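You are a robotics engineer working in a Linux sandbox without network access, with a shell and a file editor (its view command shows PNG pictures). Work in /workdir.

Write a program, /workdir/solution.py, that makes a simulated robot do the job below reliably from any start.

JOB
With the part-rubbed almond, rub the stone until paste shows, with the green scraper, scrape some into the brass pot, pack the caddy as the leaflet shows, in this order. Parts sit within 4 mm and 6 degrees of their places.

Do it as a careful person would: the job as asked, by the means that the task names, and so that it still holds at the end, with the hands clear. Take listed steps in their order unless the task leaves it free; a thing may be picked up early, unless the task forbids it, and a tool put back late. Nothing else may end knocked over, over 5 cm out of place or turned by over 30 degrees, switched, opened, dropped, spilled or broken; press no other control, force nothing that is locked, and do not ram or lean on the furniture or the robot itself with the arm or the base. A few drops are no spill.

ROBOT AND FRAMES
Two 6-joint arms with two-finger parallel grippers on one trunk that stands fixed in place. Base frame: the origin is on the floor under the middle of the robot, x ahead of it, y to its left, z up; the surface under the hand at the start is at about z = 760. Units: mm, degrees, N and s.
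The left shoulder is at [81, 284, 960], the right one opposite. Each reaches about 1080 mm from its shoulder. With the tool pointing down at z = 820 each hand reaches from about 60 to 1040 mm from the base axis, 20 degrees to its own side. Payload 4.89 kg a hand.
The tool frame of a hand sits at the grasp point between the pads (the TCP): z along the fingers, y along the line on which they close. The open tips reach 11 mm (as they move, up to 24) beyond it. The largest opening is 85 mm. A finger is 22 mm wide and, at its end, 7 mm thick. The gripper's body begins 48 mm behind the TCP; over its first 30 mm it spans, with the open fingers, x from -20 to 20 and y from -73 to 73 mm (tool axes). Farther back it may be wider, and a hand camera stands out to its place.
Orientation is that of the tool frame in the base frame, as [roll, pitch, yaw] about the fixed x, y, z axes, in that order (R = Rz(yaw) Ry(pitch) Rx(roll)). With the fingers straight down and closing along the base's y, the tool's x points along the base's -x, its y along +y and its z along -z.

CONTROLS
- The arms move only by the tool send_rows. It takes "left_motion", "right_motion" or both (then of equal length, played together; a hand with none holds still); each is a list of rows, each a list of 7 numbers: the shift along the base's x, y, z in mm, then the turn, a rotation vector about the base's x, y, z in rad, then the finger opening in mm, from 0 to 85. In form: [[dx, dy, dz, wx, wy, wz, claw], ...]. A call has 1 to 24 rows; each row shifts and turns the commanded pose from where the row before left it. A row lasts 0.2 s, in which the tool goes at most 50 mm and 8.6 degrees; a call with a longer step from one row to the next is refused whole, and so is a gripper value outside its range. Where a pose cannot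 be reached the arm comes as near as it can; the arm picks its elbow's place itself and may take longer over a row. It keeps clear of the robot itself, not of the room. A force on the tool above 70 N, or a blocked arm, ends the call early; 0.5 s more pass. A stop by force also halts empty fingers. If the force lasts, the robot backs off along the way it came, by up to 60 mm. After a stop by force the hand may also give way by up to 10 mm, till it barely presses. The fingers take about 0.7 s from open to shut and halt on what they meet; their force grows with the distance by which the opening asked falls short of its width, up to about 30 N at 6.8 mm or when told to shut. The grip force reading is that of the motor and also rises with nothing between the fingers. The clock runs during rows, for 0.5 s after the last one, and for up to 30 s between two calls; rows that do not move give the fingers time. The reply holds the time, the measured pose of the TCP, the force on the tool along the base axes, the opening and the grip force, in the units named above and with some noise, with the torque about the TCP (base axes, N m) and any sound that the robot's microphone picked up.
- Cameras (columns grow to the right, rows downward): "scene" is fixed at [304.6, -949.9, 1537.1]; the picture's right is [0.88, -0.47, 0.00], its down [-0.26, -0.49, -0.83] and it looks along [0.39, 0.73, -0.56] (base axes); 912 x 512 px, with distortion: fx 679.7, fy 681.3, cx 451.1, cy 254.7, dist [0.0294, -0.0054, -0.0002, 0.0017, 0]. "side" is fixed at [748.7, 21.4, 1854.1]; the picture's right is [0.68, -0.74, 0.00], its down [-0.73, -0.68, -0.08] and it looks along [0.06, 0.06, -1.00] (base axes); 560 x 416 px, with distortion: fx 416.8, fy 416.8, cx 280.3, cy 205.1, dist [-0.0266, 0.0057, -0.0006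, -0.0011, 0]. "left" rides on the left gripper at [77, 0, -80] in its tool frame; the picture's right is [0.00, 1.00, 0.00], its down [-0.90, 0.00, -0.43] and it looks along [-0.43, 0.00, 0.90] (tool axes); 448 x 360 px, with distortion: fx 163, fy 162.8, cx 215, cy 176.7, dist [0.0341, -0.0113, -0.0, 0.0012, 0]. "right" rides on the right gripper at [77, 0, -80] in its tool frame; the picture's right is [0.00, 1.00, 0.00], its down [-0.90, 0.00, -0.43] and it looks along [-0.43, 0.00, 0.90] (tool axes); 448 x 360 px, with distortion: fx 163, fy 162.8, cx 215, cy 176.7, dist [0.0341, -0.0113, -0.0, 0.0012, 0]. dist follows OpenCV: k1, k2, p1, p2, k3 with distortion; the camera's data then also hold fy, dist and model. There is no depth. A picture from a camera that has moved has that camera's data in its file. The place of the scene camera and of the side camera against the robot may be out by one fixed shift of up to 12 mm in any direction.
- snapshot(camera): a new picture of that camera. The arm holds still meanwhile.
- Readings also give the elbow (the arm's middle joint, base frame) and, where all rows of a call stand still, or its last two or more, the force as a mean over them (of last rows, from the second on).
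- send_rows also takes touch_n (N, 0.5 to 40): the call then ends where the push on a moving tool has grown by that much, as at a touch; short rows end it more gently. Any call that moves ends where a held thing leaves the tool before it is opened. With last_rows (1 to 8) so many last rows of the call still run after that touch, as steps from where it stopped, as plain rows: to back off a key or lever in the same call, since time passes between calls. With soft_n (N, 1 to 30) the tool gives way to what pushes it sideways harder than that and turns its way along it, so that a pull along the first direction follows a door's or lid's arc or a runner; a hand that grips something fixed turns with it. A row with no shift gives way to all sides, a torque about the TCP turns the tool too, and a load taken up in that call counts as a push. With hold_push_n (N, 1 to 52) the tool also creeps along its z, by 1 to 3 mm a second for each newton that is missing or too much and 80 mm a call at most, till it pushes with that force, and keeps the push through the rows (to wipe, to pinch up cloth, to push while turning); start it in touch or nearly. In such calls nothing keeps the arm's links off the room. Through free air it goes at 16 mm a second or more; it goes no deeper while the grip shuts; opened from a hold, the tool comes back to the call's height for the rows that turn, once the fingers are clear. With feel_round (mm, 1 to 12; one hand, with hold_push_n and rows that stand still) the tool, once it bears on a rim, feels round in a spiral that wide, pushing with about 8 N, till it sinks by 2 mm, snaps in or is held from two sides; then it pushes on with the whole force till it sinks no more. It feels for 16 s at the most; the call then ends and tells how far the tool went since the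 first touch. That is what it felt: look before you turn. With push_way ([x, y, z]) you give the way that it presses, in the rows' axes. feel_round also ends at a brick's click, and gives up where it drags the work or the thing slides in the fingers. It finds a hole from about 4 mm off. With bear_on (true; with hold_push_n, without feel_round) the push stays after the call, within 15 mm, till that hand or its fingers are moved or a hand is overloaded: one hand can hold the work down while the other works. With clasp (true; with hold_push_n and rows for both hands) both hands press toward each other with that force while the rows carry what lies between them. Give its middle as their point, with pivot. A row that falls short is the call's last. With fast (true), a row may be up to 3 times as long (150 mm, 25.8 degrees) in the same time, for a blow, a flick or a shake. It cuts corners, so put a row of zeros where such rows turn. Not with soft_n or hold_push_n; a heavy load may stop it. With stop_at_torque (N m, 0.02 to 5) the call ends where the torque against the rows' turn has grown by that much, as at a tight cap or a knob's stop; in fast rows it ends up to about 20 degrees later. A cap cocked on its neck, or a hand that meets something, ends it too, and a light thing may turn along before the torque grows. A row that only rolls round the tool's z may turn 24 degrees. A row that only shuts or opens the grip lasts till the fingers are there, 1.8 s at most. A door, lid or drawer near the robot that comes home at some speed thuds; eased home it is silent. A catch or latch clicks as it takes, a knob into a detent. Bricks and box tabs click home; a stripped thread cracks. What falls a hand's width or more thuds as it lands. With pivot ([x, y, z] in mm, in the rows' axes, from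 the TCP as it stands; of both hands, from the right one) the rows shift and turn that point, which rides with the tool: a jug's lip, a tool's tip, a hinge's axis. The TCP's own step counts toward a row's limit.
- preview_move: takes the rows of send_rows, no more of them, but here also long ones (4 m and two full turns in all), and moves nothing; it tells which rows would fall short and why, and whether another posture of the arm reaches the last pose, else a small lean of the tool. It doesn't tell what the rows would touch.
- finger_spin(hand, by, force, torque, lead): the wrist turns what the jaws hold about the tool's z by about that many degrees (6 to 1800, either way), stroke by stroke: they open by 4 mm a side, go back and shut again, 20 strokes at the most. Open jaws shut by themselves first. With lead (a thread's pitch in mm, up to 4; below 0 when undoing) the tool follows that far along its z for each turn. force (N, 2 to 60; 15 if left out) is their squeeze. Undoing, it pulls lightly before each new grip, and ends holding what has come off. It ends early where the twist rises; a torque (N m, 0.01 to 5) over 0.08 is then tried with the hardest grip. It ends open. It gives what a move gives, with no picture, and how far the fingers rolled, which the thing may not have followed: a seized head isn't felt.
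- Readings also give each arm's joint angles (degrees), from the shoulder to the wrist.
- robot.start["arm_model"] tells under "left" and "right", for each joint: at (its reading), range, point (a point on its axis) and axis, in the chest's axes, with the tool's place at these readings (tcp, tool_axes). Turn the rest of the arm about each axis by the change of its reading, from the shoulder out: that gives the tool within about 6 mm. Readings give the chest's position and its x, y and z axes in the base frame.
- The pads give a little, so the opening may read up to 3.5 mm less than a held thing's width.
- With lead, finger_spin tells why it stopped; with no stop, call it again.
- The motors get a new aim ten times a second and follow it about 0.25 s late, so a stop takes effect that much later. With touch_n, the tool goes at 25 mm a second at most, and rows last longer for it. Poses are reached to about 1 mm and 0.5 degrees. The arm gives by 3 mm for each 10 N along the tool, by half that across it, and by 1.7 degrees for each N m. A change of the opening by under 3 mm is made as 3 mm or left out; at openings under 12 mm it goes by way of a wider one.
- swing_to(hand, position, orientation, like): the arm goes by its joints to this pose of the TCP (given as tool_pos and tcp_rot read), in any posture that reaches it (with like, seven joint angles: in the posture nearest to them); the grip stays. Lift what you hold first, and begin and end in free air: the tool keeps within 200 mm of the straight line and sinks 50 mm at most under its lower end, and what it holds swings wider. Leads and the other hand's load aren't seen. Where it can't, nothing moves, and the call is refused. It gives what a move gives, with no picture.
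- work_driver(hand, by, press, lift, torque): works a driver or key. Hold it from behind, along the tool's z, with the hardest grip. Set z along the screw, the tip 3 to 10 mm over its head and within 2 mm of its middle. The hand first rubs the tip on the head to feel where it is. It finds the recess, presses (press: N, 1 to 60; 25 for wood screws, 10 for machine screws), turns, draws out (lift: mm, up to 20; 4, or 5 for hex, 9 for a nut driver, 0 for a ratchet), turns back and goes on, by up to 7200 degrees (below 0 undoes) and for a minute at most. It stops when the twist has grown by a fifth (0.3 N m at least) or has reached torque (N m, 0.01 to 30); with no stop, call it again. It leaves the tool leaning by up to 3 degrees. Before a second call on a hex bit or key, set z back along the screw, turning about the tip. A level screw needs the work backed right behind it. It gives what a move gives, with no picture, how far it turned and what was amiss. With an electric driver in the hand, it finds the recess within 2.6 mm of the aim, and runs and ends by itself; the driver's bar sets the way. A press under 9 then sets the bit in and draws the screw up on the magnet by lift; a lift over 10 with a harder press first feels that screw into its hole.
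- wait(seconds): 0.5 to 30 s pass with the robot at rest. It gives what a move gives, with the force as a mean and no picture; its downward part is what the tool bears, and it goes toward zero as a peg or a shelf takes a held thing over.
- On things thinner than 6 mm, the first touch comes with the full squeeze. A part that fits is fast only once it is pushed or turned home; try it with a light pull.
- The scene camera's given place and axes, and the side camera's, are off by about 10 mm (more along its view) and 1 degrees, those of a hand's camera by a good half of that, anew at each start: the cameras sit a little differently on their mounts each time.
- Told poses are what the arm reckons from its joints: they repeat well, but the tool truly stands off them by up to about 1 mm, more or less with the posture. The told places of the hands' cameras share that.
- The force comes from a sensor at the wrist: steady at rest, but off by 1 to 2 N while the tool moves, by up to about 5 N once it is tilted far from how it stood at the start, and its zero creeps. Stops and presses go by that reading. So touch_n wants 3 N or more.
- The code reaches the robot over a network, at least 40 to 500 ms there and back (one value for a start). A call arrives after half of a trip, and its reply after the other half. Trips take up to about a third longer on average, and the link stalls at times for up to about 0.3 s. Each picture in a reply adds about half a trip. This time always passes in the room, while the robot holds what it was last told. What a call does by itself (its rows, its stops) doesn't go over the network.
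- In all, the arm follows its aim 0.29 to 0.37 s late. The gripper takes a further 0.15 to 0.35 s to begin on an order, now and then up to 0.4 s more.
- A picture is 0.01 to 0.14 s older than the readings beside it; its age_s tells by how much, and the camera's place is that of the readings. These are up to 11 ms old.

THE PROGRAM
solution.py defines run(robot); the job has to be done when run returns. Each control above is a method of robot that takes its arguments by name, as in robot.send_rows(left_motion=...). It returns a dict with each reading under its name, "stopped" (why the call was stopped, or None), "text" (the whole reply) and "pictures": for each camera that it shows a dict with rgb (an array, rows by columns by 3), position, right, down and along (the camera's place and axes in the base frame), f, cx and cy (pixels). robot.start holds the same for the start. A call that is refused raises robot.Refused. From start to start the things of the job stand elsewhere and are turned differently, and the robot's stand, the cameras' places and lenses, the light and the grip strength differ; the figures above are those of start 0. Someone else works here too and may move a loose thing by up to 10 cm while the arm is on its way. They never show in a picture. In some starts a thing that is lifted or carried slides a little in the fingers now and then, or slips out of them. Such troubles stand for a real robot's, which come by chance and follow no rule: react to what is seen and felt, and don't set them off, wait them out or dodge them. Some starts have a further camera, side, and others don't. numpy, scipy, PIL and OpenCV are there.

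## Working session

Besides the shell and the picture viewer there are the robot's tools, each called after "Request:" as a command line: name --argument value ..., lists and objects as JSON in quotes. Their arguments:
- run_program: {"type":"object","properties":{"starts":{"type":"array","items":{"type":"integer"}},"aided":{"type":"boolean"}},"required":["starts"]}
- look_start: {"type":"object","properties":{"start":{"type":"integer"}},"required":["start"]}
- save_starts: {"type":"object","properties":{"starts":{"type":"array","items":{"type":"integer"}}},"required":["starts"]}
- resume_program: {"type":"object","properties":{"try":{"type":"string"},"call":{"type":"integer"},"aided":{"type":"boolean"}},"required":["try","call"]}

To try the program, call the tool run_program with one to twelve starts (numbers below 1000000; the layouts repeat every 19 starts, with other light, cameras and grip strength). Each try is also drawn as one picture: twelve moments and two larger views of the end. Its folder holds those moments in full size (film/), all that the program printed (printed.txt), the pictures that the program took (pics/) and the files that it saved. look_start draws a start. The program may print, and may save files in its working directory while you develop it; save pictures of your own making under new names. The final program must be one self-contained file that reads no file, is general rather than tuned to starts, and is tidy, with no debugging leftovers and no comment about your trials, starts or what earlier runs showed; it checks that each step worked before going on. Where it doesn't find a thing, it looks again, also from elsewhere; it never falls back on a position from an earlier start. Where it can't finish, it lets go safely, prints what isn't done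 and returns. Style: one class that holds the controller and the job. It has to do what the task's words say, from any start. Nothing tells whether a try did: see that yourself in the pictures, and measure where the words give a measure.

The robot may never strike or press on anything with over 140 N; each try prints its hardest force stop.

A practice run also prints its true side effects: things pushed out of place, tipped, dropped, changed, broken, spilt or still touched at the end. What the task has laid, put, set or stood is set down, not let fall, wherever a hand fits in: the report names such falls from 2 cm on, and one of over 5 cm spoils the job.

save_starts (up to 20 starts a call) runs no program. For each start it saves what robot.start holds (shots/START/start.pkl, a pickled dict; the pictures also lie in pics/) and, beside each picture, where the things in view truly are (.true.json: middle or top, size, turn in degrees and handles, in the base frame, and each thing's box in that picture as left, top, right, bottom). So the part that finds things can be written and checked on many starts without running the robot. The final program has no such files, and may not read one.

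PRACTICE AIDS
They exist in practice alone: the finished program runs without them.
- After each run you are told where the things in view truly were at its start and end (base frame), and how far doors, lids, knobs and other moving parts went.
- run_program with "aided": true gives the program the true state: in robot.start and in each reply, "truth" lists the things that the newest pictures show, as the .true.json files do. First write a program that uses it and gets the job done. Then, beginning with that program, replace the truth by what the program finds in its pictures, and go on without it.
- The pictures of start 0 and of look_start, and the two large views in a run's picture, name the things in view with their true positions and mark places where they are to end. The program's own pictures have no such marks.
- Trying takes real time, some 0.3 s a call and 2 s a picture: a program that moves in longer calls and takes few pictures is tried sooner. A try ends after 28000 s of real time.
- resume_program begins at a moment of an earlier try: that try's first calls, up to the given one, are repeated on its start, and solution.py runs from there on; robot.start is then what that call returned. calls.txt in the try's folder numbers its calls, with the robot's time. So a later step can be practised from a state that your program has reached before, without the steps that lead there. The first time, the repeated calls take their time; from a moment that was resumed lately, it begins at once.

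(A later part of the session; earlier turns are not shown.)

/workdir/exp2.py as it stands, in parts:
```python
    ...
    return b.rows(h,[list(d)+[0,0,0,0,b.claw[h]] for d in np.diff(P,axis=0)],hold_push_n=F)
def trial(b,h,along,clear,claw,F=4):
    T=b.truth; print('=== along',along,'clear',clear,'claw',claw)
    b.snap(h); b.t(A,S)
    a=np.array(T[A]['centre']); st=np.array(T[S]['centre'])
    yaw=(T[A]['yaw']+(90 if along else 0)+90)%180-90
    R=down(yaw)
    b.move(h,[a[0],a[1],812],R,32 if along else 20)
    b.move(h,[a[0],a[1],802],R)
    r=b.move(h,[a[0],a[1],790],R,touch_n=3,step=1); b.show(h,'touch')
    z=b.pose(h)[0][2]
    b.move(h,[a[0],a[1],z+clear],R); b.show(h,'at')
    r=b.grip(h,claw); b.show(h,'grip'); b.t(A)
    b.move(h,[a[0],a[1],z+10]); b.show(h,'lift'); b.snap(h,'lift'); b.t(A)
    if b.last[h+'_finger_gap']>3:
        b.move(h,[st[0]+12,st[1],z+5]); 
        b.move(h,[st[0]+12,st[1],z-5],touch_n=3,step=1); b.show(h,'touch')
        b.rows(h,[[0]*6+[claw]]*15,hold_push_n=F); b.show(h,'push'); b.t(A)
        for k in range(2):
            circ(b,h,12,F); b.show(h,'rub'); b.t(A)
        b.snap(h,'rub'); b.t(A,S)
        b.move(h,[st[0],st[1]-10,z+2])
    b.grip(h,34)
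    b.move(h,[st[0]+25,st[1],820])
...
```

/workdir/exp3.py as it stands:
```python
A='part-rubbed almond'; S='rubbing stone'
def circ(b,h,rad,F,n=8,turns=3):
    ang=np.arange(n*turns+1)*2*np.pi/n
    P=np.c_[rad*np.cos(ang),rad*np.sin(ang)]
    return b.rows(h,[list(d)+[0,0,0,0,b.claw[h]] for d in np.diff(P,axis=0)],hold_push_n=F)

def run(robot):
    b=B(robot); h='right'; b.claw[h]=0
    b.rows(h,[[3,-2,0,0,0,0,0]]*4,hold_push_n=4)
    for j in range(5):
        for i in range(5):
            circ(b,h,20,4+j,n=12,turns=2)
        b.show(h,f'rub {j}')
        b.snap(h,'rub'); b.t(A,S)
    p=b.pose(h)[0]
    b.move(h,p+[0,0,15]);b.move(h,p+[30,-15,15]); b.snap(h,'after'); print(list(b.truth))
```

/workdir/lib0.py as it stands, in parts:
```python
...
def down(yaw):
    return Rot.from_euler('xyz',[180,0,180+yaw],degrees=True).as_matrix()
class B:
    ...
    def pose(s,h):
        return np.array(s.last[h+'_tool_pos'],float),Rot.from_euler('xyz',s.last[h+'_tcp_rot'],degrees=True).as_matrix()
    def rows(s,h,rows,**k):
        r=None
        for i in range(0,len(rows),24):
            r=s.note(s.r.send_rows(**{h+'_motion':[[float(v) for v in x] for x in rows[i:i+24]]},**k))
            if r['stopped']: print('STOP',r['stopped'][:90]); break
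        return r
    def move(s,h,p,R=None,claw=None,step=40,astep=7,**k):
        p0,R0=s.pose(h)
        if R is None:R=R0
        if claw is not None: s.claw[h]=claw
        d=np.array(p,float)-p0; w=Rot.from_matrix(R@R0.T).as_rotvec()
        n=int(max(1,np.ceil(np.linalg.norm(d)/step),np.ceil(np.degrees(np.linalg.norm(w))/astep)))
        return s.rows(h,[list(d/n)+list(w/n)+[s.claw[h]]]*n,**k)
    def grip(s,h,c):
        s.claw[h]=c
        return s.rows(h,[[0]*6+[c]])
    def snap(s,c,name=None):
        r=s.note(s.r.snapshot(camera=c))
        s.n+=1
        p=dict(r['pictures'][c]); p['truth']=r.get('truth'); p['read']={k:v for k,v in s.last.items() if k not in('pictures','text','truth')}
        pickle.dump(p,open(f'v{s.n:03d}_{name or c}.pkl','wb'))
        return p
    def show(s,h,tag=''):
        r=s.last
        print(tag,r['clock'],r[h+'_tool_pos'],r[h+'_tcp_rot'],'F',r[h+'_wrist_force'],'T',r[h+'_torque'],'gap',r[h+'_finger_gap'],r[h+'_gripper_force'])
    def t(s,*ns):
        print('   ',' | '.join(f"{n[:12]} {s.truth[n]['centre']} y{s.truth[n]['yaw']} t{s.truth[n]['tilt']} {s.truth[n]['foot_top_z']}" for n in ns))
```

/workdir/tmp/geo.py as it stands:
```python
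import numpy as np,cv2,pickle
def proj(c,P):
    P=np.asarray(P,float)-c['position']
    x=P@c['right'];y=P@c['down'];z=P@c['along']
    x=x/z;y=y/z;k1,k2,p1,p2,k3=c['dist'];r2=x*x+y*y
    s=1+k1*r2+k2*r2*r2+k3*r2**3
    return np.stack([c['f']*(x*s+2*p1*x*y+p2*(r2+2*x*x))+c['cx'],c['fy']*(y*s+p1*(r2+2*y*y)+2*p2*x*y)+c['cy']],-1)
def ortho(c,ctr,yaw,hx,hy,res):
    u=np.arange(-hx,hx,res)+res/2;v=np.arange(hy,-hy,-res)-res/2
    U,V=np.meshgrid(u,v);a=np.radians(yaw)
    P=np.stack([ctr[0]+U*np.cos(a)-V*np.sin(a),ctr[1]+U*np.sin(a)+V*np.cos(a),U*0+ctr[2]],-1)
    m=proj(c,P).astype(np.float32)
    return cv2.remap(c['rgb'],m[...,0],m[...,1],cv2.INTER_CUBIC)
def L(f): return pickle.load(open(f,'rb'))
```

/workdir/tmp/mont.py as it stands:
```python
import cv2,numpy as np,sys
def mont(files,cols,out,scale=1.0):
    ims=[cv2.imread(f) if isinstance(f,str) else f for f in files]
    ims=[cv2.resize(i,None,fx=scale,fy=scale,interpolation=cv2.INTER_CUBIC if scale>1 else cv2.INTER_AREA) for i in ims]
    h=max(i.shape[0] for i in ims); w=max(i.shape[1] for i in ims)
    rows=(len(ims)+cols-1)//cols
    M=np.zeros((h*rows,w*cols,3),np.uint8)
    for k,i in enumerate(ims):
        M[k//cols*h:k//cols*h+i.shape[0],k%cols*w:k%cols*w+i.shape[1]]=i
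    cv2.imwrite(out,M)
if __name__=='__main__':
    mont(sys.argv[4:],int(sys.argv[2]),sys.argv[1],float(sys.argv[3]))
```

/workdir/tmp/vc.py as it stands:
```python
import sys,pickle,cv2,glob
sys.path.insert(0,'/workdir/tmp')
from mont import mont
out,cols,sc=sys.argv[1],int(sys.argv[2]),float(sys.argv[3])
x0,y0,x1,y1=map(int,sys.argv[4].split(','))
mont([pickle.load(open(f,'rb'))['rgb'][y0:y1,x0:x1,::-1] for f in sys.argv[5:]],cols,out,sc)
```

Request:
resume_program --try "006_start17" --call 29 --aided true

```text
start 17: the program ran to its end; ended at 215 s after 34 calls; force stops 0; side effects: none; picture: runs/011_start17/film.png
truly, at the start (base frame, mm): part-rubbed almond middle [789.0, -202.0, 779.0], turned 149.0 degrees; rubbing stone middle [791.0, -188.0, 769.0], turned -89.0 degrees; green scraper middle [529.0, -42.0, 767.0], turned 14.0 degrees; brass pot middle [690.0, -403.0, 773.0], turned -92.0 degrees; teak caddy middle [582.0, -246.0, 769.0], turned -97.0 degrees; face-pack spatula middle [504.0, -569.0, 764.0], turned -110.0 degrees; sandalwood stick middle [592.0, 52.0, 768.0], turned 8.0 degrees; turmeric root middle [601.0, 101.0, 767.0], turned -5.0 degrees; nutmeg middle [579.0, 169.0, 769.0], turned -4.0 degrees; pot lid middle [584.0, -474.0, 773.0], turned -89.0 degrees; almond middle [713.0, 121.0, 764.0], turned 26.0 degrees; small steel bowl middle [720.0, -497.0, 775.0], turned -94.0 degrees; almond middle [737.0, 36.0, 768.0], turned 101.0 degrees; almond middle [699.0, -26.0, 764.0], turned -54.0 degrees; wide steel bowl middle [753.0, 32.0, 776.0], turned -94.0 degrees; almond middle [757.0, 47.0, 768.0], turned 76.0 degrees
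truly, at the end (base frame, mm): part-rubbed almond middle [844.0, -212.0, 795.0], turned 148.0 degrees; rubbing stone middle [792.0, -186.0, 769.0], turned -87.0 degrees; green scraper middle [529.0, -42.0, 767.0], turned 14.0 degrees; brass pot middle [690.0, -403.0, 773.0], turned -92.0 degrees; teak caddy middle [582.0, -246.0, 769.0], turned -97.0 degrees; face-pack spatula middle [504.0, -569.0, 764.0], turned -110.0 degrees; sandalwood stick middle [592.0, 52.0, 768.0], turned 8.0 degrees; turmeric root middle [601.0, 101.0, 767.0], turned -5.0 degrees; nutmeg middle [579.0, 169.0, 769.0], turned -4.0 degrees; pot lid middle [584.0, -474.0, 773.0], turned -89.0 degrees; fluted steel plate middle [791.0, -180.0, 771.0], turned -87.0 degrees; almond middle [699.0, -26.0, 764.0], turned -54.0 degrees; almond middle [752.0, 18.0, 768.0], turned -74.0 degrees; almond middle [773.0, 30.0, 768.0], turned -89.0 degrees; glass bowl middle [938.0, -457.0, 788.0], turned -81.0 degrees; wide steel bowl middle [753.0, 32.0, 776.0], turned -94.0 degrees
rub 0 91.2 [814.9, -195.7, 799.3] [179.9, 0.3, 148.8] F [-0.6, -1.4, 3.1] T [0.05, -0.04, 0.02] gap 11.7 33.4
    part-rubbed  [815.0, -196.0, 779.0] y149.0 t1 [775.0, 783.0] | rubbing ston [791.0, -187.0, 769.0] y-88.0 t0 [762.0, 775.0]
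rub 1 121.2 [814.6, -196.2, 799.3] [179.9, 0.3, 148.8] F [-0.5, -2.2, 5.4] T [0.08, 0.02, 0.02] gap 11.7 33.6
    part-rubbed  [815.0, -196.0, 779.0] y149.0 t1 [775.0, 783.0] | rubbing ston [791.0, -187.0, 769.0] y-88.0 t0 [762.0, 775.0]
rub 2 151.2 [815.1, -196.1, 799.4] [179.9, 0.3, 148.8] F [-0.5, -2.2, 5.7] T [0.06, 0.04, 0.02] gap 11.7 34.1
    part-rubbed  [815.0, -196.0, 779.0] y149.0 t1 [775.0, 783.0] | rubbing ston [791.0, -187.0, 769.0] y-88.0 t0 [762.0, 775.0]
rub 3 181.2 [814.6, -195.9, 799.4] [179.9, 0.3, 148.8] F [-1.4, -1.6, 6.0] T [0.03, 0.0, 0.01] gap 11.7 33.6
    part-rubbed  [815.0, -196.0, 779.0] y149.0 t1 [775.0, 783.0] | rubbing ston [791.0, -187.0, 769.0] y-87.0 t0 [762.0, 775.0]
rub 4 211.1 [814.8, -196.5, 799.3] [179.9, 0.3, 148.8] F [-0.4, -3.0, 8.0] T [0.1, 0.11, 0.03] gap 11.7 33.7
    part-rubbed  [815.0, -197.0, 779.0] y148.0 t1 [775.0, 783.0] | rubbing ston [792.0, -186.0, 769.0] y-87.0 t0 [762.0, 775.0]
['part-rubbed almond', 'rubbing stone', 'green scraper', 'brass pot', 'teak caddy', 'face-pack spatula', 'sandalwood stick', 'turmeric root', 'nutmeg', 'pot lid', 'fluted steel plate', 'almond', 'wide steel bowl', 'glass bowl']
```

```bash
cd /workdir; d=$(ls -d runs/* | tail -1); python3 tmp/vc.py tmp/a.png 3 2 115,90,315,270 $d/v*.pkl
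```

```text
(no output)
```

View /workdir/tmp/a.png

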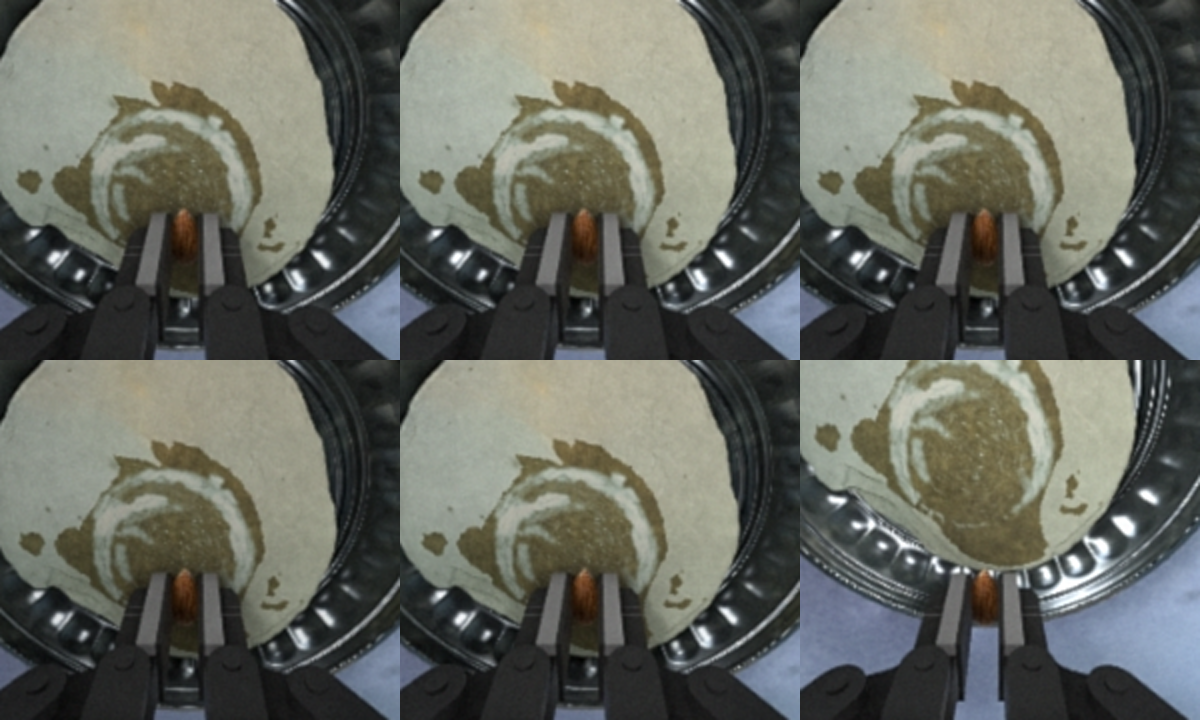

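```bash
cd /workdir; python3 - <<'E'
import sys,glob; sys.path.insert(0,'tmp')
from geo import *; from mont import mont
fs=['runs/004_start17/v001_before.pkl','runs/006_start17/v007_right.pkl','runs/007_start17/v004_after.pkl']+sorted(glob.glob('runs/011_start17/v*.pkl'))
ims=[]
for f in fs:
    c=L(f); t=[x for x in c['truth'] if x['name']=='rubbing stone'][0]
    im=ortho(c,t['centre'][:2]+[775.3],t['yaw'],55,55,0.25)
    ims.append(im[...,::-1])
    g=cv2.GaussianBlur(im,(0,0),3)
    print(f[-20:],'ring',g[190,135],g[305,280],'dry',g[220,60],g[380,220],'wet',g[200,190])
mont([ims[i] for i in (0,1,2,3,5,8)],3,'tmp/a.png')
E
```

```text
rt17/v001_before.pkl ring [119 117  92] [177 179 166] dry [174 174 154] [174 182 167] wet [117 113  83]
art17/v007_right.pkl ring [99 92 64] [172 175 162] dry [176 176 156] [174 182 166] wet [107 101  72]
art17/v004_after.pkl ring [104  98  71] [173 176 163] dry [167 168 149] [167 175 160] wet [108 103  75]
start17/v001_rub.pkl ring [98 91 64] [166 169 157] dry [167 167 148] [166 173 158] wet [98 93 67]
start17/v002_rub.pkl ring [108 102  74] [179 182 170] dry [180 181 160] [180 187 172] wet [106 101  73]
start17/v003_rub.pkl ring [109 104  77] [178 180 168] dry [176 176 157] [176 182 167] wet [105 101  73]
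start17/v004_rub.pkl ring [96 92 68] [153 155 144] dry [153 154 136] [152 159 145] wet [90 86 63]
start17/v005_rub.pkl ring [97 90 63] [169 170 158] dry [170 170 151] [169 176 161] wet [100  96  69]
art17/v006_after.pkl ring [127 123  94] [190 193 180] dry [186 187 165] [182 190 174] wet [125 122  89]
```

View /workdir/tmp/a.png

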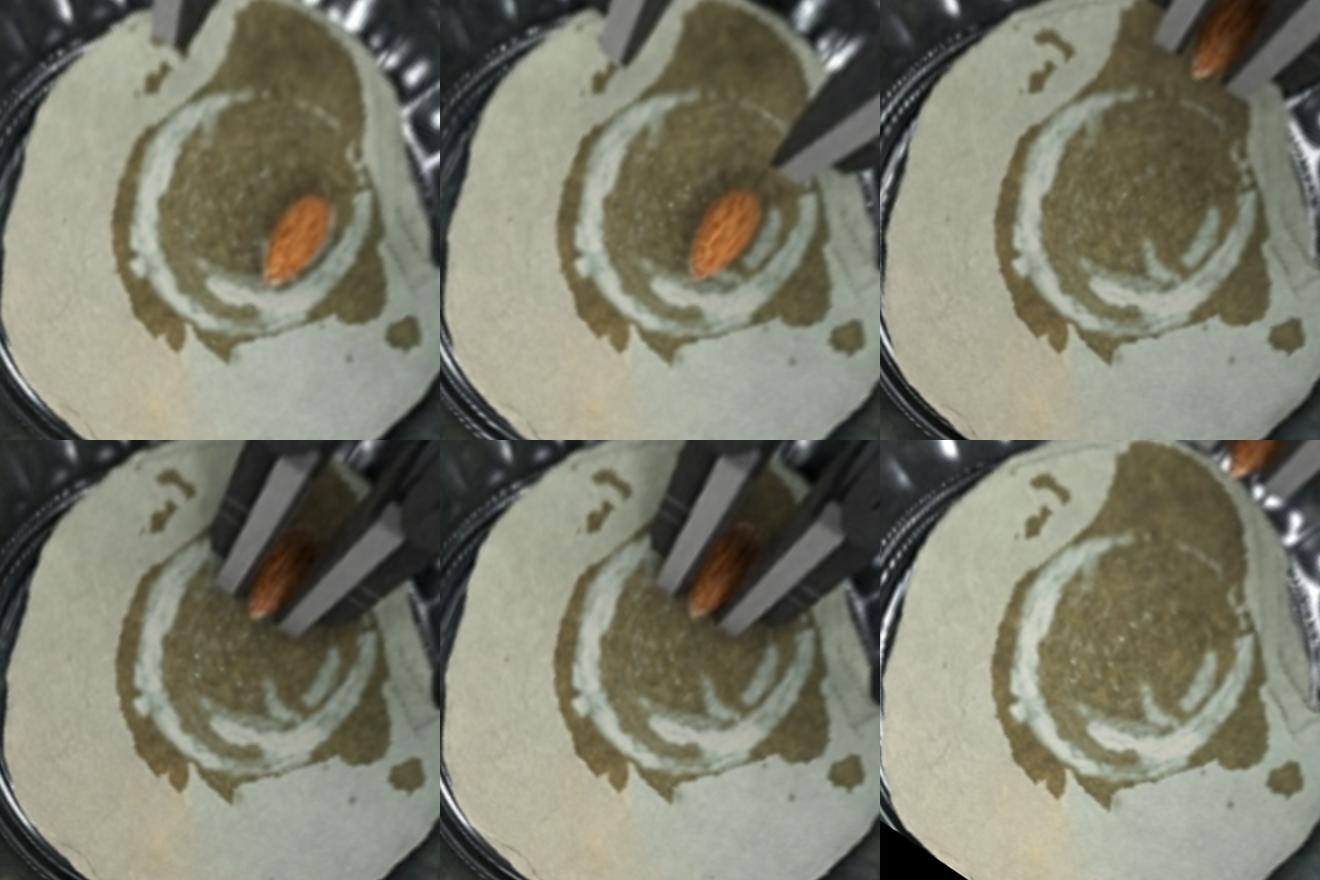

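```bash
cd /workdir; cat runs/004_start17/calls.txt | sed -n 15,20p; python3 - <<'E'
s=open('exp2.py').read()
s=s[:s.index('def trial')]+'''
def run(robot):
    b=B(robot); h='right'; T=b.truth; b.claw[h]=0
    p=b.pose(h)[0]
    b.move(h,p+[0,0,20]); b.snap(h); b.t(A,S)
    a=np.array(T[A]['centre']); st=np.array(T[S]['centre'])
    yaw=(T[A]['yaw']+0)%180-180
    R=down(yaw); g=a
    b.move(h,[g[0],g[1],815],R,22)
    b.move(h,[g[0],g[1],802.3],R); b.show(h,'at')
    r=b.grip(h,0); b.show(h,'grip'); b.t(A)
    b.move(h,[g[0],g[1],810]); b.t(A)
    b.move(h,[st[0]+15,st[1]-5,806])
    b.move(h,[st[0]+15,st[1]-5,790],touch_n=3,step=1); b.show(h,'touch'); b.t(A)
    for j in range(3):
        for i in range(2):
            circ(b,h,15,3+j,n=12,turns=2); b.show(h,f'rub {j}'); b.t(A)
        b.snap(h,'rub')
    p=b.pose(h)[0]
    b.move(h,p+[0,0,15]);b.move(h,p+[10,-40,15]); b.snap(h,'after'); print(list(b.truth))
'''
open('exp3.py','w').write(s)
E
cat lib0.py exp3.py > solution.py
```

```text
15 22.4 s send_rows
16 25.5 s send_rows
17 27.0 s send_rows
18 32.9 s send_rows
19 33.3 s snapshot
20 39.4 s send_rows
```

Request:
resume_program --try "004_start17" --call 18 --aided true

```text
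start 17: the program ran to its end; ended at 89 s after 20 calls; force stops 0; side effects: none; picture: runs/012_start17/film.png
truly, at the start (base frame, mm): part-rubbed almond middle [789.0, -202.0, 779.0], turned 149.0 degrees; rubbing stone middle [791.0, -188.0, 769.0], turned -89.0 degrees; green scraper middle [529.0, -42.0, 767.0], turned 14.0 degrees; brass pot middle [690.0, -403.0, 773.0], turned -92.0 degrees; teak caddy middle [582.0, -246.0, 769.0], turned -97.0 degrees; face-pack spatula middle [504.0, -569.0, 764.0], turned -110.0 degrees; sandalwood stick middle [592.0, 52.0, 768.0], turned 8.0 degrees; turmeric root middle [601.0, 101.0, 767.0], turned -5.0 degrees; nutmeg middle [579.0, 169.0, 769.0], turned -4.0 degrees; pot lid middle [584.0, -474.0, 773.0], turned -89.0 degrees; almond middle [713.0, 121.0, 764.0], turned 26.0 degrees; small steel bowl middle [720.0, -497.0, 775.0], turned -94.0 degrees; almond middle [737.0, 36.0, 768.0], turned 101.0 degrees; almond middle [699.0, -26.0, 764.0], turned -54.0 degrees; wide steel bowl middle [753.0, 32.0, 776.0], turned -94.0 degrees; almond middle [757.0, 47.0, 768.0], turned 76.0 degrees
truly, at the end (base frame, mm): part-rubbed almond middle [816.0, -251.0, 779.0], turned 145.0 degrees; rubbing stone middle [830.0, -203.0, 769.0], turned -45.0 degrees; green scraper middle [529.0, -42.0, 767.0], turned 14.0 degrees; brass pot middle [690.0, -403.0, 773.0], turned -92.0 degrees; teak caddy middle [582.0, -246.0, 769.0], turned -97.0 degrees; face-pack spatula middle [504.0, -569.0, 764.0], turned -110.0 degrees; sandalwood stick middle [592.0, 52.0, 768.0], turned 8.0 degrees; turmeric root middle [601.0, 101.0, 767.0], turned -5.0 degrees; nutmeg middle [579.0, 169.0, 769.0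], turned -4.0 degrees; pot lid middle [584.0, -474.0, 773.0], turned -89.0 degrees; fluted steel plate middle [812.0, -199.0, 771.0], turned -81.0 degrees; almond middle [699.0, -26.0, 764.0], turned -54.0 degrees; glass bowl middle [938.0, -457.0, 788.0], turned -81.0 degrees; almond middle [752.0, 18.0, 768.0], turned -74.0 degrees; almond middle [773.0, 30.0, 768.0], turned -89.0 degrees; small steel bowl middle [720.0, -497.0, 775.0], turned -94.0 degrees
    part-rubbed  [769.0, -215.0, 779.0] y109.0 t163 [773.0, 784.0] | rubbing ston [805.0, -185.0, 769.0] y-84.0 t0 [763.0, 775.0]
at 38.3 [768.9, -214.6, 802.3] [180.0, 0.1, 109.1] F [0.1, 0.2, 0.1] T [-0.01, 0.02, 0.0] gap 21.8 0.0
grip 40.1 [768.9, -214.9, 806.0] [-179.6, 0.0, 109.1] F [-2.7, -1.1, 7.8] T [-0.04, 0.1, -0.01] gap 0.0 24.0
    part-rubbed  [769.0, -214.0, 779.0] y138.0 t177 [775.0, 783.0]
    part-rubbed  [770.0, -214.0, 779.0] y138.0 t179 [775.0, 783.0]
STOP stopped in row 1 (right hand): the held thing left the tool; the commanded pose is now the
STOP stopped in row 22 (right hand): the force on the tool changed by as much as was asked; the
touch 48.0 [805.1, -197.3, 799.0] [-179.7, -0.1, 109.1] F [-0.2, -0.3, 0.4] T [0.06, -0.03, 0.01] gap 0.0 27.2
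    part-rubbed  [770.0, -213.0, 778.0] y138.0 t163 [773.0, 784.0]
rub 0 53.8 [804.3, -198.6, 798.9] [-179.6, 0.0, 109.0] F [-1.0, -2.9, 4.2] T [0.0, -0.02, 0.01] gap 0.0 26.8
    part-rubbed  [771.0, -214.0, 778.0] y147.0 t163 [773.0, 784.0]
rub 0 59.7 [804.6, -197.9, 799.1] [-179.6, 0.0, 109.0] F [-1.3, -3.0, 4.6] T [0.06, -0.01, 0.0] gap 0.0 27.0
    part-rubbed  [775.0, -210.0, 778.0] y121.0 t163 [773.0, 784.0]
rub 1 66.1 [804.3, -198.1, 799.1] [-179.6, 0.0, 109.0] F [0.0, -2.3, 3.3] T [0.01, 0.02, 0.0] gap 0.0 27.6
    part-rubbed  [780.0, -224.0, 778.0] y132.0 t163 [773.0, 784.0]
rub 1 71.9 [804.5, -198.0, 799.1] [-179.6, 0.0, 109.0] F [-1.5, -2.3, 3.2] T [0.03, -0.08, 0.0] gap 0.0 27.2
    part-rubbed  [813.0, -239.0, 778.0] y144.0 t163 [773.0, 784.0]
rub 2 78.4 [804.0, -198.0, 799.0] [-179.6, 0.0, 109.0] F [-1.1, -2.6, 4.4] T [-0.02, -0.05, 0.01] gap 0.0 27.4
    part-rubbed  [815.0, -247.0, 778.0] y145.0 t163 [773.0, 784.0]
rub 2 84.3 [804.5, -198.4, 799.0] [-179.7, 0.0, 109.0] F [-0.3, -4.2, 5.9] T [0.0, -0.04, 0.01] gap 0.0 27.4
    part-rubbed  [816.0, -251.0, 778.0] y145.0 t163 [773.0, 784.0]
['part-rubbed almond', 'rubbing stone', 'green scraper', 'brass pot', 'teak caddy', 'face-pack spatula', 'sandalwood stick', 'turmeric root', 'nutmeg', 'pot lid', 'fluted steel plate', 'almond', 'wide steel bowl', 'glass bowl', 'small steel bowl']
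```

```bash
cd /workdir; d=$(ls -d runs/* | tail -1); python3 tmp/vc.py tmp/a.png 3 2 115,90,315,270 $d/v*.pkl
```

```text
(no output)
```

View /workdir/tmp/a.png

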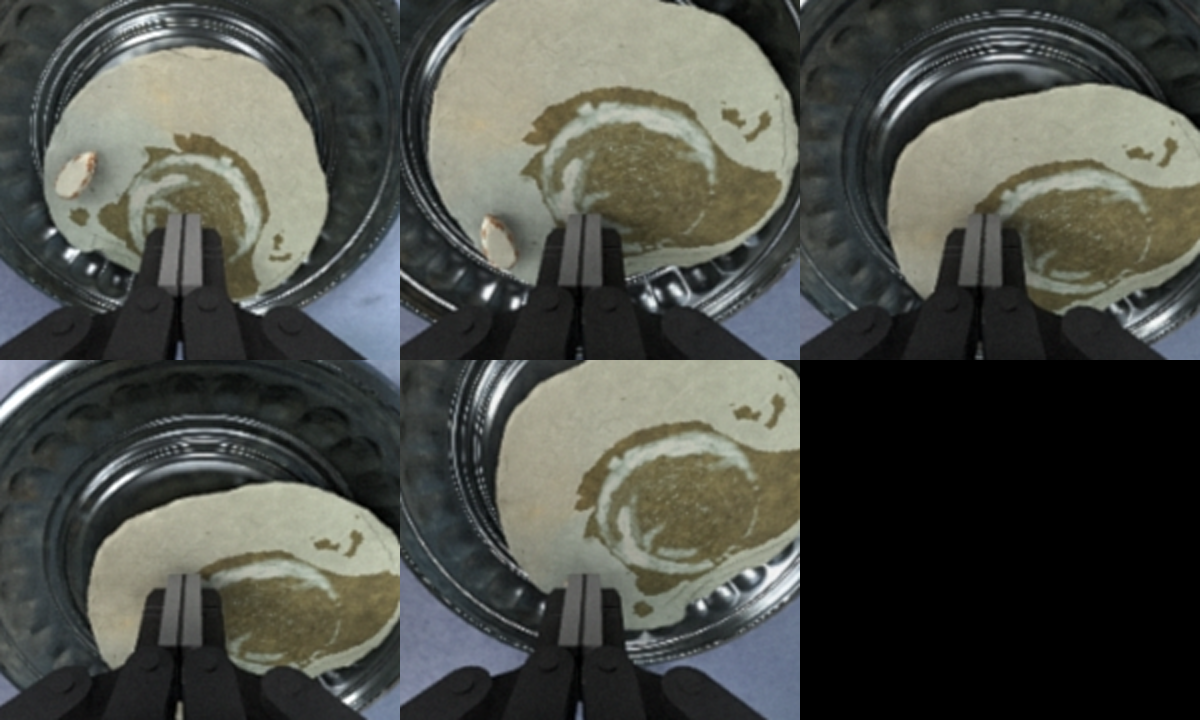

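```bash
cd /workdir; python3 - <<'E'
s=open('exp2.py').read()
s=s[:s.index('def trial')]+'''
def tilt(R,deg): return R@Rot.from_euler('y',deg,degrees=True).as_matrix()
def run(robot):
    b=B(robot); h='right'; T=b.truth
    a=np.array(T[A]['centre']); st=np.array(T[S]['centre'])
    yaw=(T[A]['yaw']+90)%180-90; u=np.array([np.cos(np.radians(yaw)),np.sin(np.radians(yaw)),0])
    R=down(yaw); g=a-u*5
    b.move(h,[g[0],g[1],815],R,20)
    b.move(h,[g[0],g[1],802],R)
    r=b.move(h,[g[0],g[1],790],R,touch_n=3,step=1); b.show(h,'touch')
    r=b.grip(h,0); b.show(h,'grip')
    b.move(h,[g[0],g[1],815]); b.snap(h,'lift'); b.t(A)
    if b.last[h+'_finger_gap']<5: return
    pl=np.array(T['fluted steel plate']['centre'])
    q=pl-u*(90.5+1.2+11)
    b.move(h,[q[0],q[1],812],R); b.move(h,[q[0],q[1],809],R); b.show(h,'rim')
    for z in (805,802,799,796):
        b.move(h,[q[0],q[1],z],R,step=1); b.show(h,'piv'); b.t(A)
    b.snap(h,'piv')
    b.move(h,[q[0]-u[0]*8,q[1]-u[1]*8,797]); b.move(h,[q[0],q[1],835]); b.t(A); b.snap(h,'up')
    t=T[A]['tilt']; R2=tilt(R,-min(35,max(0,90-t)))
    c=np.array([st[0]+5,st[1]-8,775.3])
    low=R2@np.array([0,0,33])
    b.move(h,c-low+[0,0,8],R2); b.show(h,'tilted'); print('corner touches at',775.0-(R2@np.array([11,0,24.3]))[2]); b.t(A)
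    b.move(h,c-low+[0,0,-12],R2,touch_n=3,step=1); b.show(h,'touch'); b.t(A)
    b.rows(h,[[5,0,0,0,0,0,0]]*3,hold_push_n=2.5,push_way=[0,0,-1])
    for F,n in [(2.5,12),(3.5,12),(5,12)]:
        ang=np.arange(25)*2*np.pi/n
        P=15*np.c_[np.cos(ang),np.sin(ang)]
        for k in range(2):
            b.rows(h,[list(d)+[0,0,0,0,0] for d in np.diff(P,axis=0)],hold_push_n=F,push_way=[0,0,-1]); b.show(h,f'rub {F}'); b.t(A)
        b.snap(h,'rub')
'''
open('exp3.py','w').write(s)
E
cat lib0.py exp3.py > solution.py
```

```text
(no output)
```

Request:
run_program --starts '[17]' --aided true

```text
start 17: the program ran to its end; ended at 72 s after 28 calls; force stops 0; side effects: stone is still touched; picture: runs/013_start17/film.png
truly, at the start (base frame, mm): part-rubbed almond middle [789.0, -202.0, 779.0], turned 149.0 degrees; rubbing stone middle [791.0, -188.0, 769.0], turned -89.0 degrees; green scraper middle [529.0, -42.0, 767.0], turned 14.0 degrees; brass pot middle [690.0, -403.0, 773.0], turned -92.0 degrees; teak caddy middle [582.0, -246.0, 769.0], turned -97.0 degrees; face-pack spatula middle [504.0, -569.0, 764.0], turned -110.0 degrees; sandalwood stick middle [592.0, 52.0, 768.0], turned 8.0 degrees; turmeric root middle [601.0, 101.0, 767.0], turned -5.0 degrees; nutmeg middle [579.0, 169.0, 769.0], turned -4.0 degrees; pot lid middle [584.0, -474.0, 773.0], turned -89.0 degrees; almond middle [713.0, 121.0, 764.0], turned 26.0 degrees; small steel bowl middle [720.0, -497.0, 775.0], turned -94.0 degrees; almond middle [737.0, 36.0, 768.0], turned 101.0 degrees; almond middle [699.0, -26.0, 764.0], turned -54.0 degrees; wide steel bowl middle [753.0, 32.0, 776.0], turned -94.0 degrees; almond middle [757.0, 47.0, 768.0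], turned 76.0 degrees
truly, at the end (base frame, mm): part-rubbed almond middle [807.0, -195.0, 787.0], turned 126.0 degrees; rubbing stone middle [793.0, -187.0, 769.0], turned -88.0 degrees; green scraper middle [529.0, -42.0, 767.0], turned 14.0 degrees; brass pot middle [690.0, -403.0, 773.0], turned -92.0 degrees; teak caddy middle [582.0, -246.0, 769.0], turned -97.0 degrees; face-pack spatula middle [504.0, -569.0, 764.0], turned -110.0 degrees; sandalwood stick middle [592.0, 52.0, 768.0], turned 8.0 degrees; turmeric root middle [601.0, 101.0, 767.0], turned -5.0 degrees; nutmeg middle [579.0, 169.0, 769.0], turned -4.0 degrees; pot lid middle [584.0, -474.0, 773.0], turned -89.0 degrees; fluted steel plate middle [792.0, -180.0, 771.0], turned -88.0 degrees; almond middle [699.0, -26.0, 764.0], turned -54.0 degrees; almond middle [752.0, 18.0, 768.0], turned -74.0 degrees; almond middle [773.0, 30.0, 768.0], turned -89.0 degrees; wide steel bowl middle [753.0, 32.0, 776.0], turned -94.0 degrees; almond middle [737.0, 36.0, 768.0], turned 101.0 degrees
.02, -0.03, 0.01] gap 11.7 33.9
    part-rubbed  [789.0, -202.0, 794.0] y149.0 t3 [790.0, 798.0]
rim 15.2 [702.2, -128.6, 809.0] [179.8, -0.1, 149.0] F [0.1, -0.3, 0.8] T [0.05, 0.01, 0.02] gap 11.7 33.5
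piv 17.3 [703.0, -127.7, 805.2] [179.8, -0.1, 149.0] F [0.0, -0.1, 1.3] T [0.01, 0.0, 0.02] gap 11.7 34.3
    part-rubbed  [707.0, -130.0, 785.0] y149.0 t3 [781.0, 789.0]
piv 19.2 [702.9, -127.9, 804.4] [179.9, 0.4, 149.0] F [-2.8, 1.7, 6.2] T [0.0, 0.03, 0.02] gap 11.7 34.6
    part-rubbed  [707.0, -131.0, 784.0] y149.0 t7 [779.0, 789.0]
piv 21.5 [703.5, -127.3, 800.1] [-179.8, 0.0, 149.0] F [-3.5, 2.3, 8.9] T [-0.07, -0.03, 0.01] gap 10.9 33.6
    part-rubbed  [707.0, -129.0, 780.0] y142.0 t26 [771.0, 789.0]
piv 23.5 [702.9, -127.5, 796.8] [-179.9, 0.1, 149.0] F [-2.5, 3.2, 9.8] T [-0.06, -0.08, 0.01] gap 10.9 33.6
    part-rubbed  [707.0, -130.0, 777.0] y140.0 t39 [766.0, 788.0]
    part-rubbed  [707.0, -130.0, 815.0] y140.0 t40 [804.0, 827.0]
tilted 29.8 [779.7, -186.3, 810.7] [180.0, 34.9, 149.2] F [0.3, 0.2, 0.3] T [0.0, 0.1, 0.0] gap 10.9 33.9
corner touches at 801.214735476084
    part-rubbed  [793.0, -194.0, 797.0] y126.0 t74 [783.0, 810.0]
STOP stopped in row 12 (right hand): the force on the tool changed by as much as was asked; the
touch 33.1 [779.7, -186.1, 801.2] [180.0, 35.0, 149.3] F [0.6, 0.7, 1.5] T [0.01, 0.2, -0.04] gap 10.9 33.5
    part-rubbed  [793.0, -194.0, 787.0] y126.0 t74 [774.0, 801.0]
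rub 2.5 40.6 [795.0, -186.1, 801.3] [-180.0, 35.0, 149.3] F [0.0, -0.5, 0.8] T [0.06, 0.06, 0.04] gap 10.9 33.8
    part-rubbed  [808.0, -194.0, 787.0] y126.0 t74 [774.0, 801.0]
rub 2.5 46.4 [794.5, -186.7, 801.3] [180.0, 35.0, 149.2] F [-0.1, -0.9, 3.4] T [0.03, 0.05, 0.01] gap 10.9 33.4
    part-rubbed  [808.0, -195.0, 787.0] y126.0 t75 [774.0, 801.0]
rub 3.5 53.0 [794.2, -186.6, 801.3] [180.0, 35.0, 149.2] F [-0.1, -1.1, 3.6] T [0.04, 0.06, 0.05] gap 10.9 33.6
    part-rubbed  [807.0, -194.0, 787.0] y126.0 t75 [774.0, 801.0]
rub 3.5 58.9 [794.6, -186.5, 801.3] [180.0, 35.0, 149.2] F [0.1, -0.6, 4.0] T [-0.01, 0.1, -0.02] gap 10.9 33.7
    part-rubbed  [808.0, -194.0, 787.0] y126.0 t75 [774.0, 801.0]
rub 5 65.3 [794.3, -186.7, 801.3] [180.0, 35.0, 149.2] F [0.3, -0.8, 4.1] T [0.0, 0.11, -0.02] gap 10.9 33.6
    part-rubbed  [807.0, -194.0, 787.0] y126.0 t75 [774.0, 801.0]
rub 5 71.3 [794.4, -187.1, 801.2] [-180.0, 35.1, 149.2] F [0.0, -1.7, 5.9] T [0.03, 0.11, 0.0] gap 10.9 33.7
    part-rubbed  [807.0, -195.0, 787.0] y126.0 t75 [774.0, 801.0]
```

```bash
cd /workdir; d=$(ls -d runs/* | tail -1); head -14 $d/printed.txt; python3 tmp/vc.py tmp/a.png 3 2 115,110,315,290 $d/v*.pkl
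```

```text
STOP stopped in row 6 (right hand): the force on the tool changed by as much as was asked; the 
touch 8.4 [785.2, -198.9, 799.2] [179.9, -0.1, 148.9] F [-0.5, 0.3, 0.8] T [-0.07, -0.08, 0.0] gap 19.9 0.2
grip 10.1 [785.1, -198.7, 799.4] [-179.9, 0.4, 148.9] F [-0.3, -0.1, 1.0] T [0.02, -0.03, 0.01] gap 11.7 33.9
    part-rubbed  [789.0, -202.0, 794.0] y149.0 t3 [790.0, 798.0]
rim 15.2 [702.2, -128.6, 809.0] [179.8, -0.1, 149.0] F [0.1, -0.3, 0.8] T [0.05, 0.01, 0.02] gap 11.7 33.5
piv 17.3 [703.0, -127.7, 805.2] [179.8, -0.1, 149.0] F [0.0, -0.1, 1.3] T [0.01, 0.0, 0.02] gap 11.7 34.3
    part-rubbed  [707.0, -130.0, 785.0] y149.0 t3 [781.0, 789.0]
piv 19.2 [702.9, -127.9, 804.4] [179.9, 0.4, 149.0] F [-2.8, 1.7, 6.2] T [0.0, 0.03, 0.02] gap 11.7 34.6
    part-rubbed  [707.0, -131.0, 784.0] y149.0 t7 [779.0, 789.0]
piv 21.5 [703.5, -127.3, 800.1] [-179.8, 0.0, 149.0] F [-3.5, 2.3, 8.9] T [-0.07, -0.03, 0.01] gap 10.9 33.6
    part-rubbed  [707.0, -129.0, 780.0] y142.0 t26 [771.0, 789.0]
piv 23.5 [702.9, -127.5, 796.8] [-179.9, 0.1, 149.0] F [-2.5, 3.2, 9.8] T [-0.06, -0.08, 0.01] gap 10.9 33.6
    part-rubbed  [707.0, -130.0, 777.0] y140.0 t39 [766.0, 788.0]
    part-rubbed  [707.0, -130.0, 815.0] y140.0 t40 [804.0, 827.0]
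```

View /workdir/tmp/a.png

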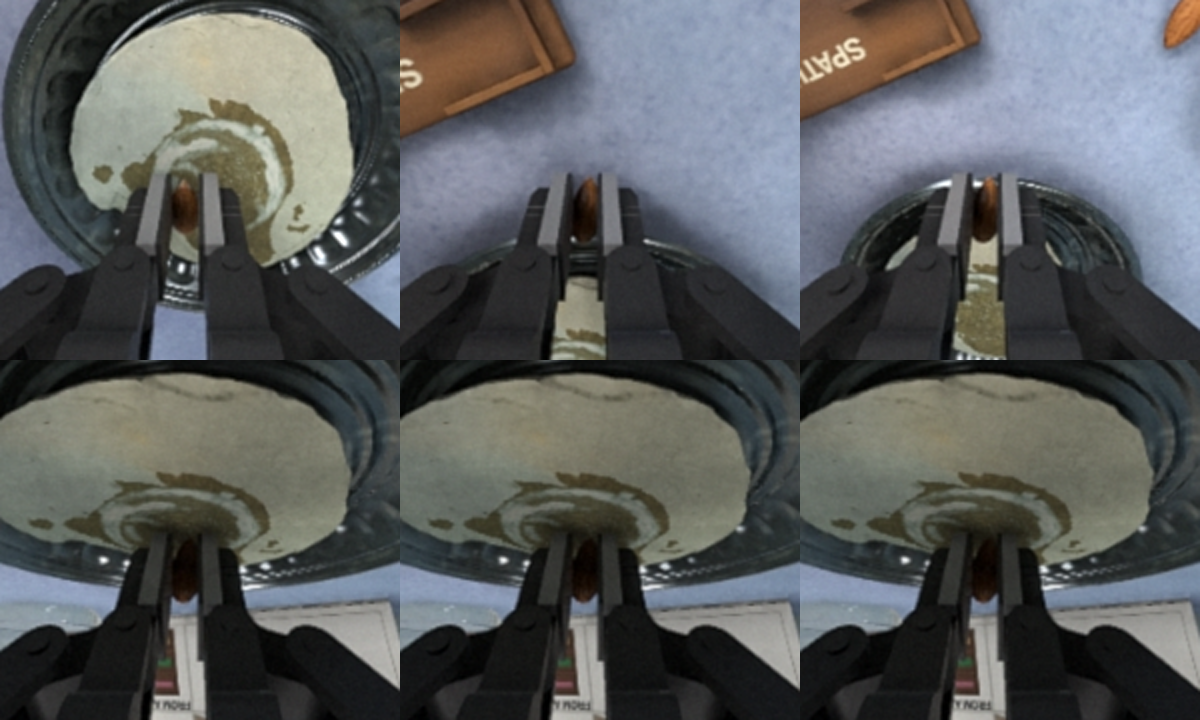

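```bash
cd /workdir; sed -n 13,17p runs/013_start17/calls.txt; python3 - <<'E'
s=open('exp2.py').read()
s=s[:s.index('def trial')]+'''
def run(robot):
    b=B(robot); h='right'; T=b.truth; b.claw[h]=0
    st=[791,-187]
    b.move(h,[st[0]+20,st[1]-8,810]); b.t(A)
    b.move(h,[st[0]+20,st[1]-8,790],touch_n=3,step=1); b.show(h,'touch'); b.t(A)
    for j in range(3):
        for i in range(2):
            circ(b,h,15,3+j,n=12,turns=2); b.show(h,f'rub {j}'); b.t(A)
        b.snap(h,'rub')
    p=b.pose(h)[0]
    b.move(h,p+[0,0,15]);b.move(h,p+[30,-20,15]); b.snap(h,'after'); print(list(b.truth))
'''
open('exp3.py','w').write(s)
E
cat lib0.py exp3.py > solution.py
```

```text
13 23.9 s snapshot
14 25.4 s send_rows
15 26.9 s send_rows
16 27.3 s snapshot
17 29.8 s send_rows
```

Request:
resume_program --try "013_start17" --call 16 --aided true

```text
start 17: the program ran to its end; ended at 73 s after 14 calls; force stops 0; side effects: none; picture: runs/014_start17/film.png
truly, at the start (base frame, mm): part-rubbed almond middle [789.0, -202.0, 779.0], turned 149.0 degrees; rubbing stone middle [791.0, -188.0, 769.0], turned -89.0 degrees; green scraper middle [529.0, -42.0, 767.0], turned 14.0 degrees; brass pot middle [690.0, -403.0, 773.0], turned -92.0 degrees; teak caddy middle [582.0, -246.0, 769.0], turned -97.0 degrees; face-pack spatula middle [504.0, -569.0, 764.0], turned -110.0 degrees; sandalwood stick middle [592.0, 52.0, 768.0], turned 8.0 degrees; turmeric root middle [601.0, 101.0, 767.0], turned -5.0 degrees; nutmeg middle [579.0, 169.0, 769.0], turned -4.0 degrees; pot lid middle [584.0, -474.0, 773.0], turned -89.0 degrees; almond middle [713.0, 121.0, 764.0], turned 26.0 degrees; small steel bowl middle [720.0, -497.0, 775.0], turned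 -94.0 degrees; almond middle [737.0, 36.0, 768.0], turned 101.0 degrees; almond middle [699.0, -26.0, 764.0], turned -54.0 degrees; wide steel bowl middle [753.0, 32.0, 776.0], turned -94.0 degrees; almond middle [757.0, 47.0, 768.0], turned 76.0 degrees
truly, at the end (base frame, mm): part-rubbed almond middle [843.0, -218.0, 797.0], turned 148.0 degrees; rubbing stone middle [793.0, -187.0, 769.0], turned -87.0 degrees; green scraper middle [529.0, -42.0, 767.0], turned 14.0 degrees; brass pot middle [690.0, -403.0, 773.0], turned -92.0 degrees; teak caddy middle [582.0, -246.0, 769.0], turned -97.0 degrees; face-pack spatula middle [504.0, -569.0, 764.0], turned -110.0 degrees; sandalwood stick middle [592.0, 52.0, 768.0], turned 8.0 degrees; turmeric root middle [601.0, 101.0, 767.0], turned -5.0 degrees; nutmeg middle [579.0, 169.0, 769.0], turned -4.0 degrees; pot lid middle [584.0, -474.0, 773.0], turned -89.0 degrees; fluted steel plate middle [792.0, -180.0, 771.0], turned -88.0 degrees; almond middle [699.0, -26.0, 764.0], turned -54.0 degrees; almond middle [752.0, 18.0, 768.0], turned -74.0 degrees; almond middle [773.0, 30.0, 768.0], turned -89.0 degrees; glass bowl middle [938.0, -457.0, 788.0], turned -81.0 degrees; wide steel bowl middle [753.0, 32.0, 776.0], turned -94.0 degrees
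    part-rubbed  [814.0, -198.0, 790.0] y140.0 t40 [779.0, 802.0]
STOP stopped in row 10 (right hand): the force on the tool changed by as much as was asked; the
touch 32.2 [810.4, -195.1, 803.4] [-179.8, -0.1, 149.0] F [0.2, 0.0, 1.3] T [0.01, -0.01, 0.01] gap 10.9 33.9
    part-rubbed  [814.0, -197.0, 784.0] y140.0 t40 [772.0, 795.0]
rub 0 38.1 [811.0, -195.5, 799.0] [-179.7, -0.1, 148.9] F [-0.3, -1.2, 3.4] T [0.04, -0.06, 0.01] gap 10.1 33.6
    part-rubbed  [814.0, -198.0, 782.0] y148.0 t38 [771.0, 792.0]
rub 0 43.9 [811.2, -195.5, 799.0] [-179.7, -0.1, 148.9] F [-0.7, -1.0, 3.4] T [0.01, -0.09, 0.01] gap 10.1 34.1
    part-rubbed  [814.0, -198.0, 782.0] y148.0 t38 [771.0, 792.0]
rub 1 50.4 [810.8, -195.2, 799.0] [-179.7, -0.1, 148.9] F [-0.7, -1.5, 3.6] T [0.08, -0.05, -0.01] gap 10.1 33.6
    part-rubbed  [814.0, -198.0, 782.0] y148.0 t38 [771.0, 792.0]
rub 1 56.2 [810.8, -195.9, 799.0] [-179.7, -0.1, 148.9] F [-0.7, -1.6, 4.0] T [0.11, -0.09, 0.0] gap 10.1 33.7
    part-rubbed  [814.0, -199.0, 782.0] y148.0 t38 [771.0, 792.0]
rub 2 62.7 [810.6, -195.4, 799.0] [-179.8, 0.0, 148.9] F [-0.3, -1.9, 5.3] T [0.08, -0.05, 0.0] gap 10.1 33.7
    part-rubbed  [813.0, -198.0, 782.0] y148.0 t38 [771.0, 792.0]
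rub 2 68.6 [810.7, -195.6, 799.0] [-179.8, 0.0, 148.9] F [0.0, -1.8, 6.0] T [0.03, 0.02, -0.01] gap 10.1 34.1
    part-rubbed  [814.0, -198.0, 782.0] y148.0 t38 [771.0, 792.0]
['part-rubbed almond', 'rubbing stone', 'green scraper', 'brass pot', 'teak caddy', 'face-pack spatula', 'sandalwood stick', 'turmeric root', 'nutmeg', 'pot lid', 'fluted steel plate', 'almond', 'wide steel bowl', 'glass bowl']
```

```bash
cd /workdir; d=$(ls -d runs/* | tail -1); python3 tmp/vc.py tmp/a.png 4 2 115,90,315,270 $d/v*.pkl
```

```text
(no output)
```

View /workdir/tmp/a.png

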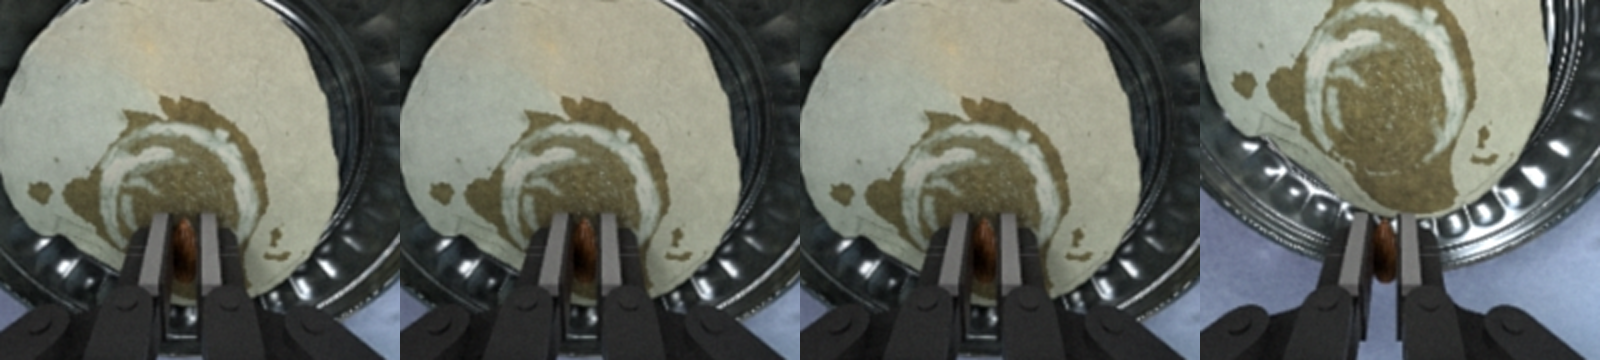

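```bash
cd /workdir; head -20 runs/014_start17/calls.txt | tail -6; python3 - <<'E'
s=open('exp2.py').read()
s=s[:s.index('def trial')]+'''
def run(robot):
    b=B(robot); h='right'; T=b.truth; b.claw[h]=0
    st=[791,-187]
    b.move(h,[st[0]+20,st[1]-8,810]); b.t(A)
    b.move(h,[st[0]+20,st[1]-8,790],touch_n=3,step=1); b.show(h,'touch'); b.t(A)
    for j,(F,n) in enumerate([(3,24),(3,24),(3,12),(4,12),(5,12),(5,12),(6,12),(6,12),(6,8),(6,8)]):
        f=b.last[h+'_wrist_force'][2]
        dz=-(F-f)*0.3
        ang=np.arange(25)*2*np.pi/n
        P=np.diff(15*np.c_[np.cos(ang),np.sin(ang)],axis=0)
        rows=[[d[0],d[1],dz if i==0 else 0,0,0,0,0] for i,d in enumerate(P)]
        b.rows(h,rows); b.show(h,f'rub {F}'); b.t(A)
        if j%3==2: b.snap(h,'rub')
    p=b.pose(h)[0]
    b.move(h,p+[0,0,15]);b.move(h,p+[30,-20,15]); b.snap(h,'after'); print(list(b.truth))
'''
open('exp3.py','w').write(s)
E
cat lib0.py exp3.py > solution.py
```

```text
15 26.9 s send_rows
16 27.3 s snapshot
17 29.4 s send_rows
18 32.2 s send_rows
19 38.1 s send_rows
20 43.9 s send_rows
```

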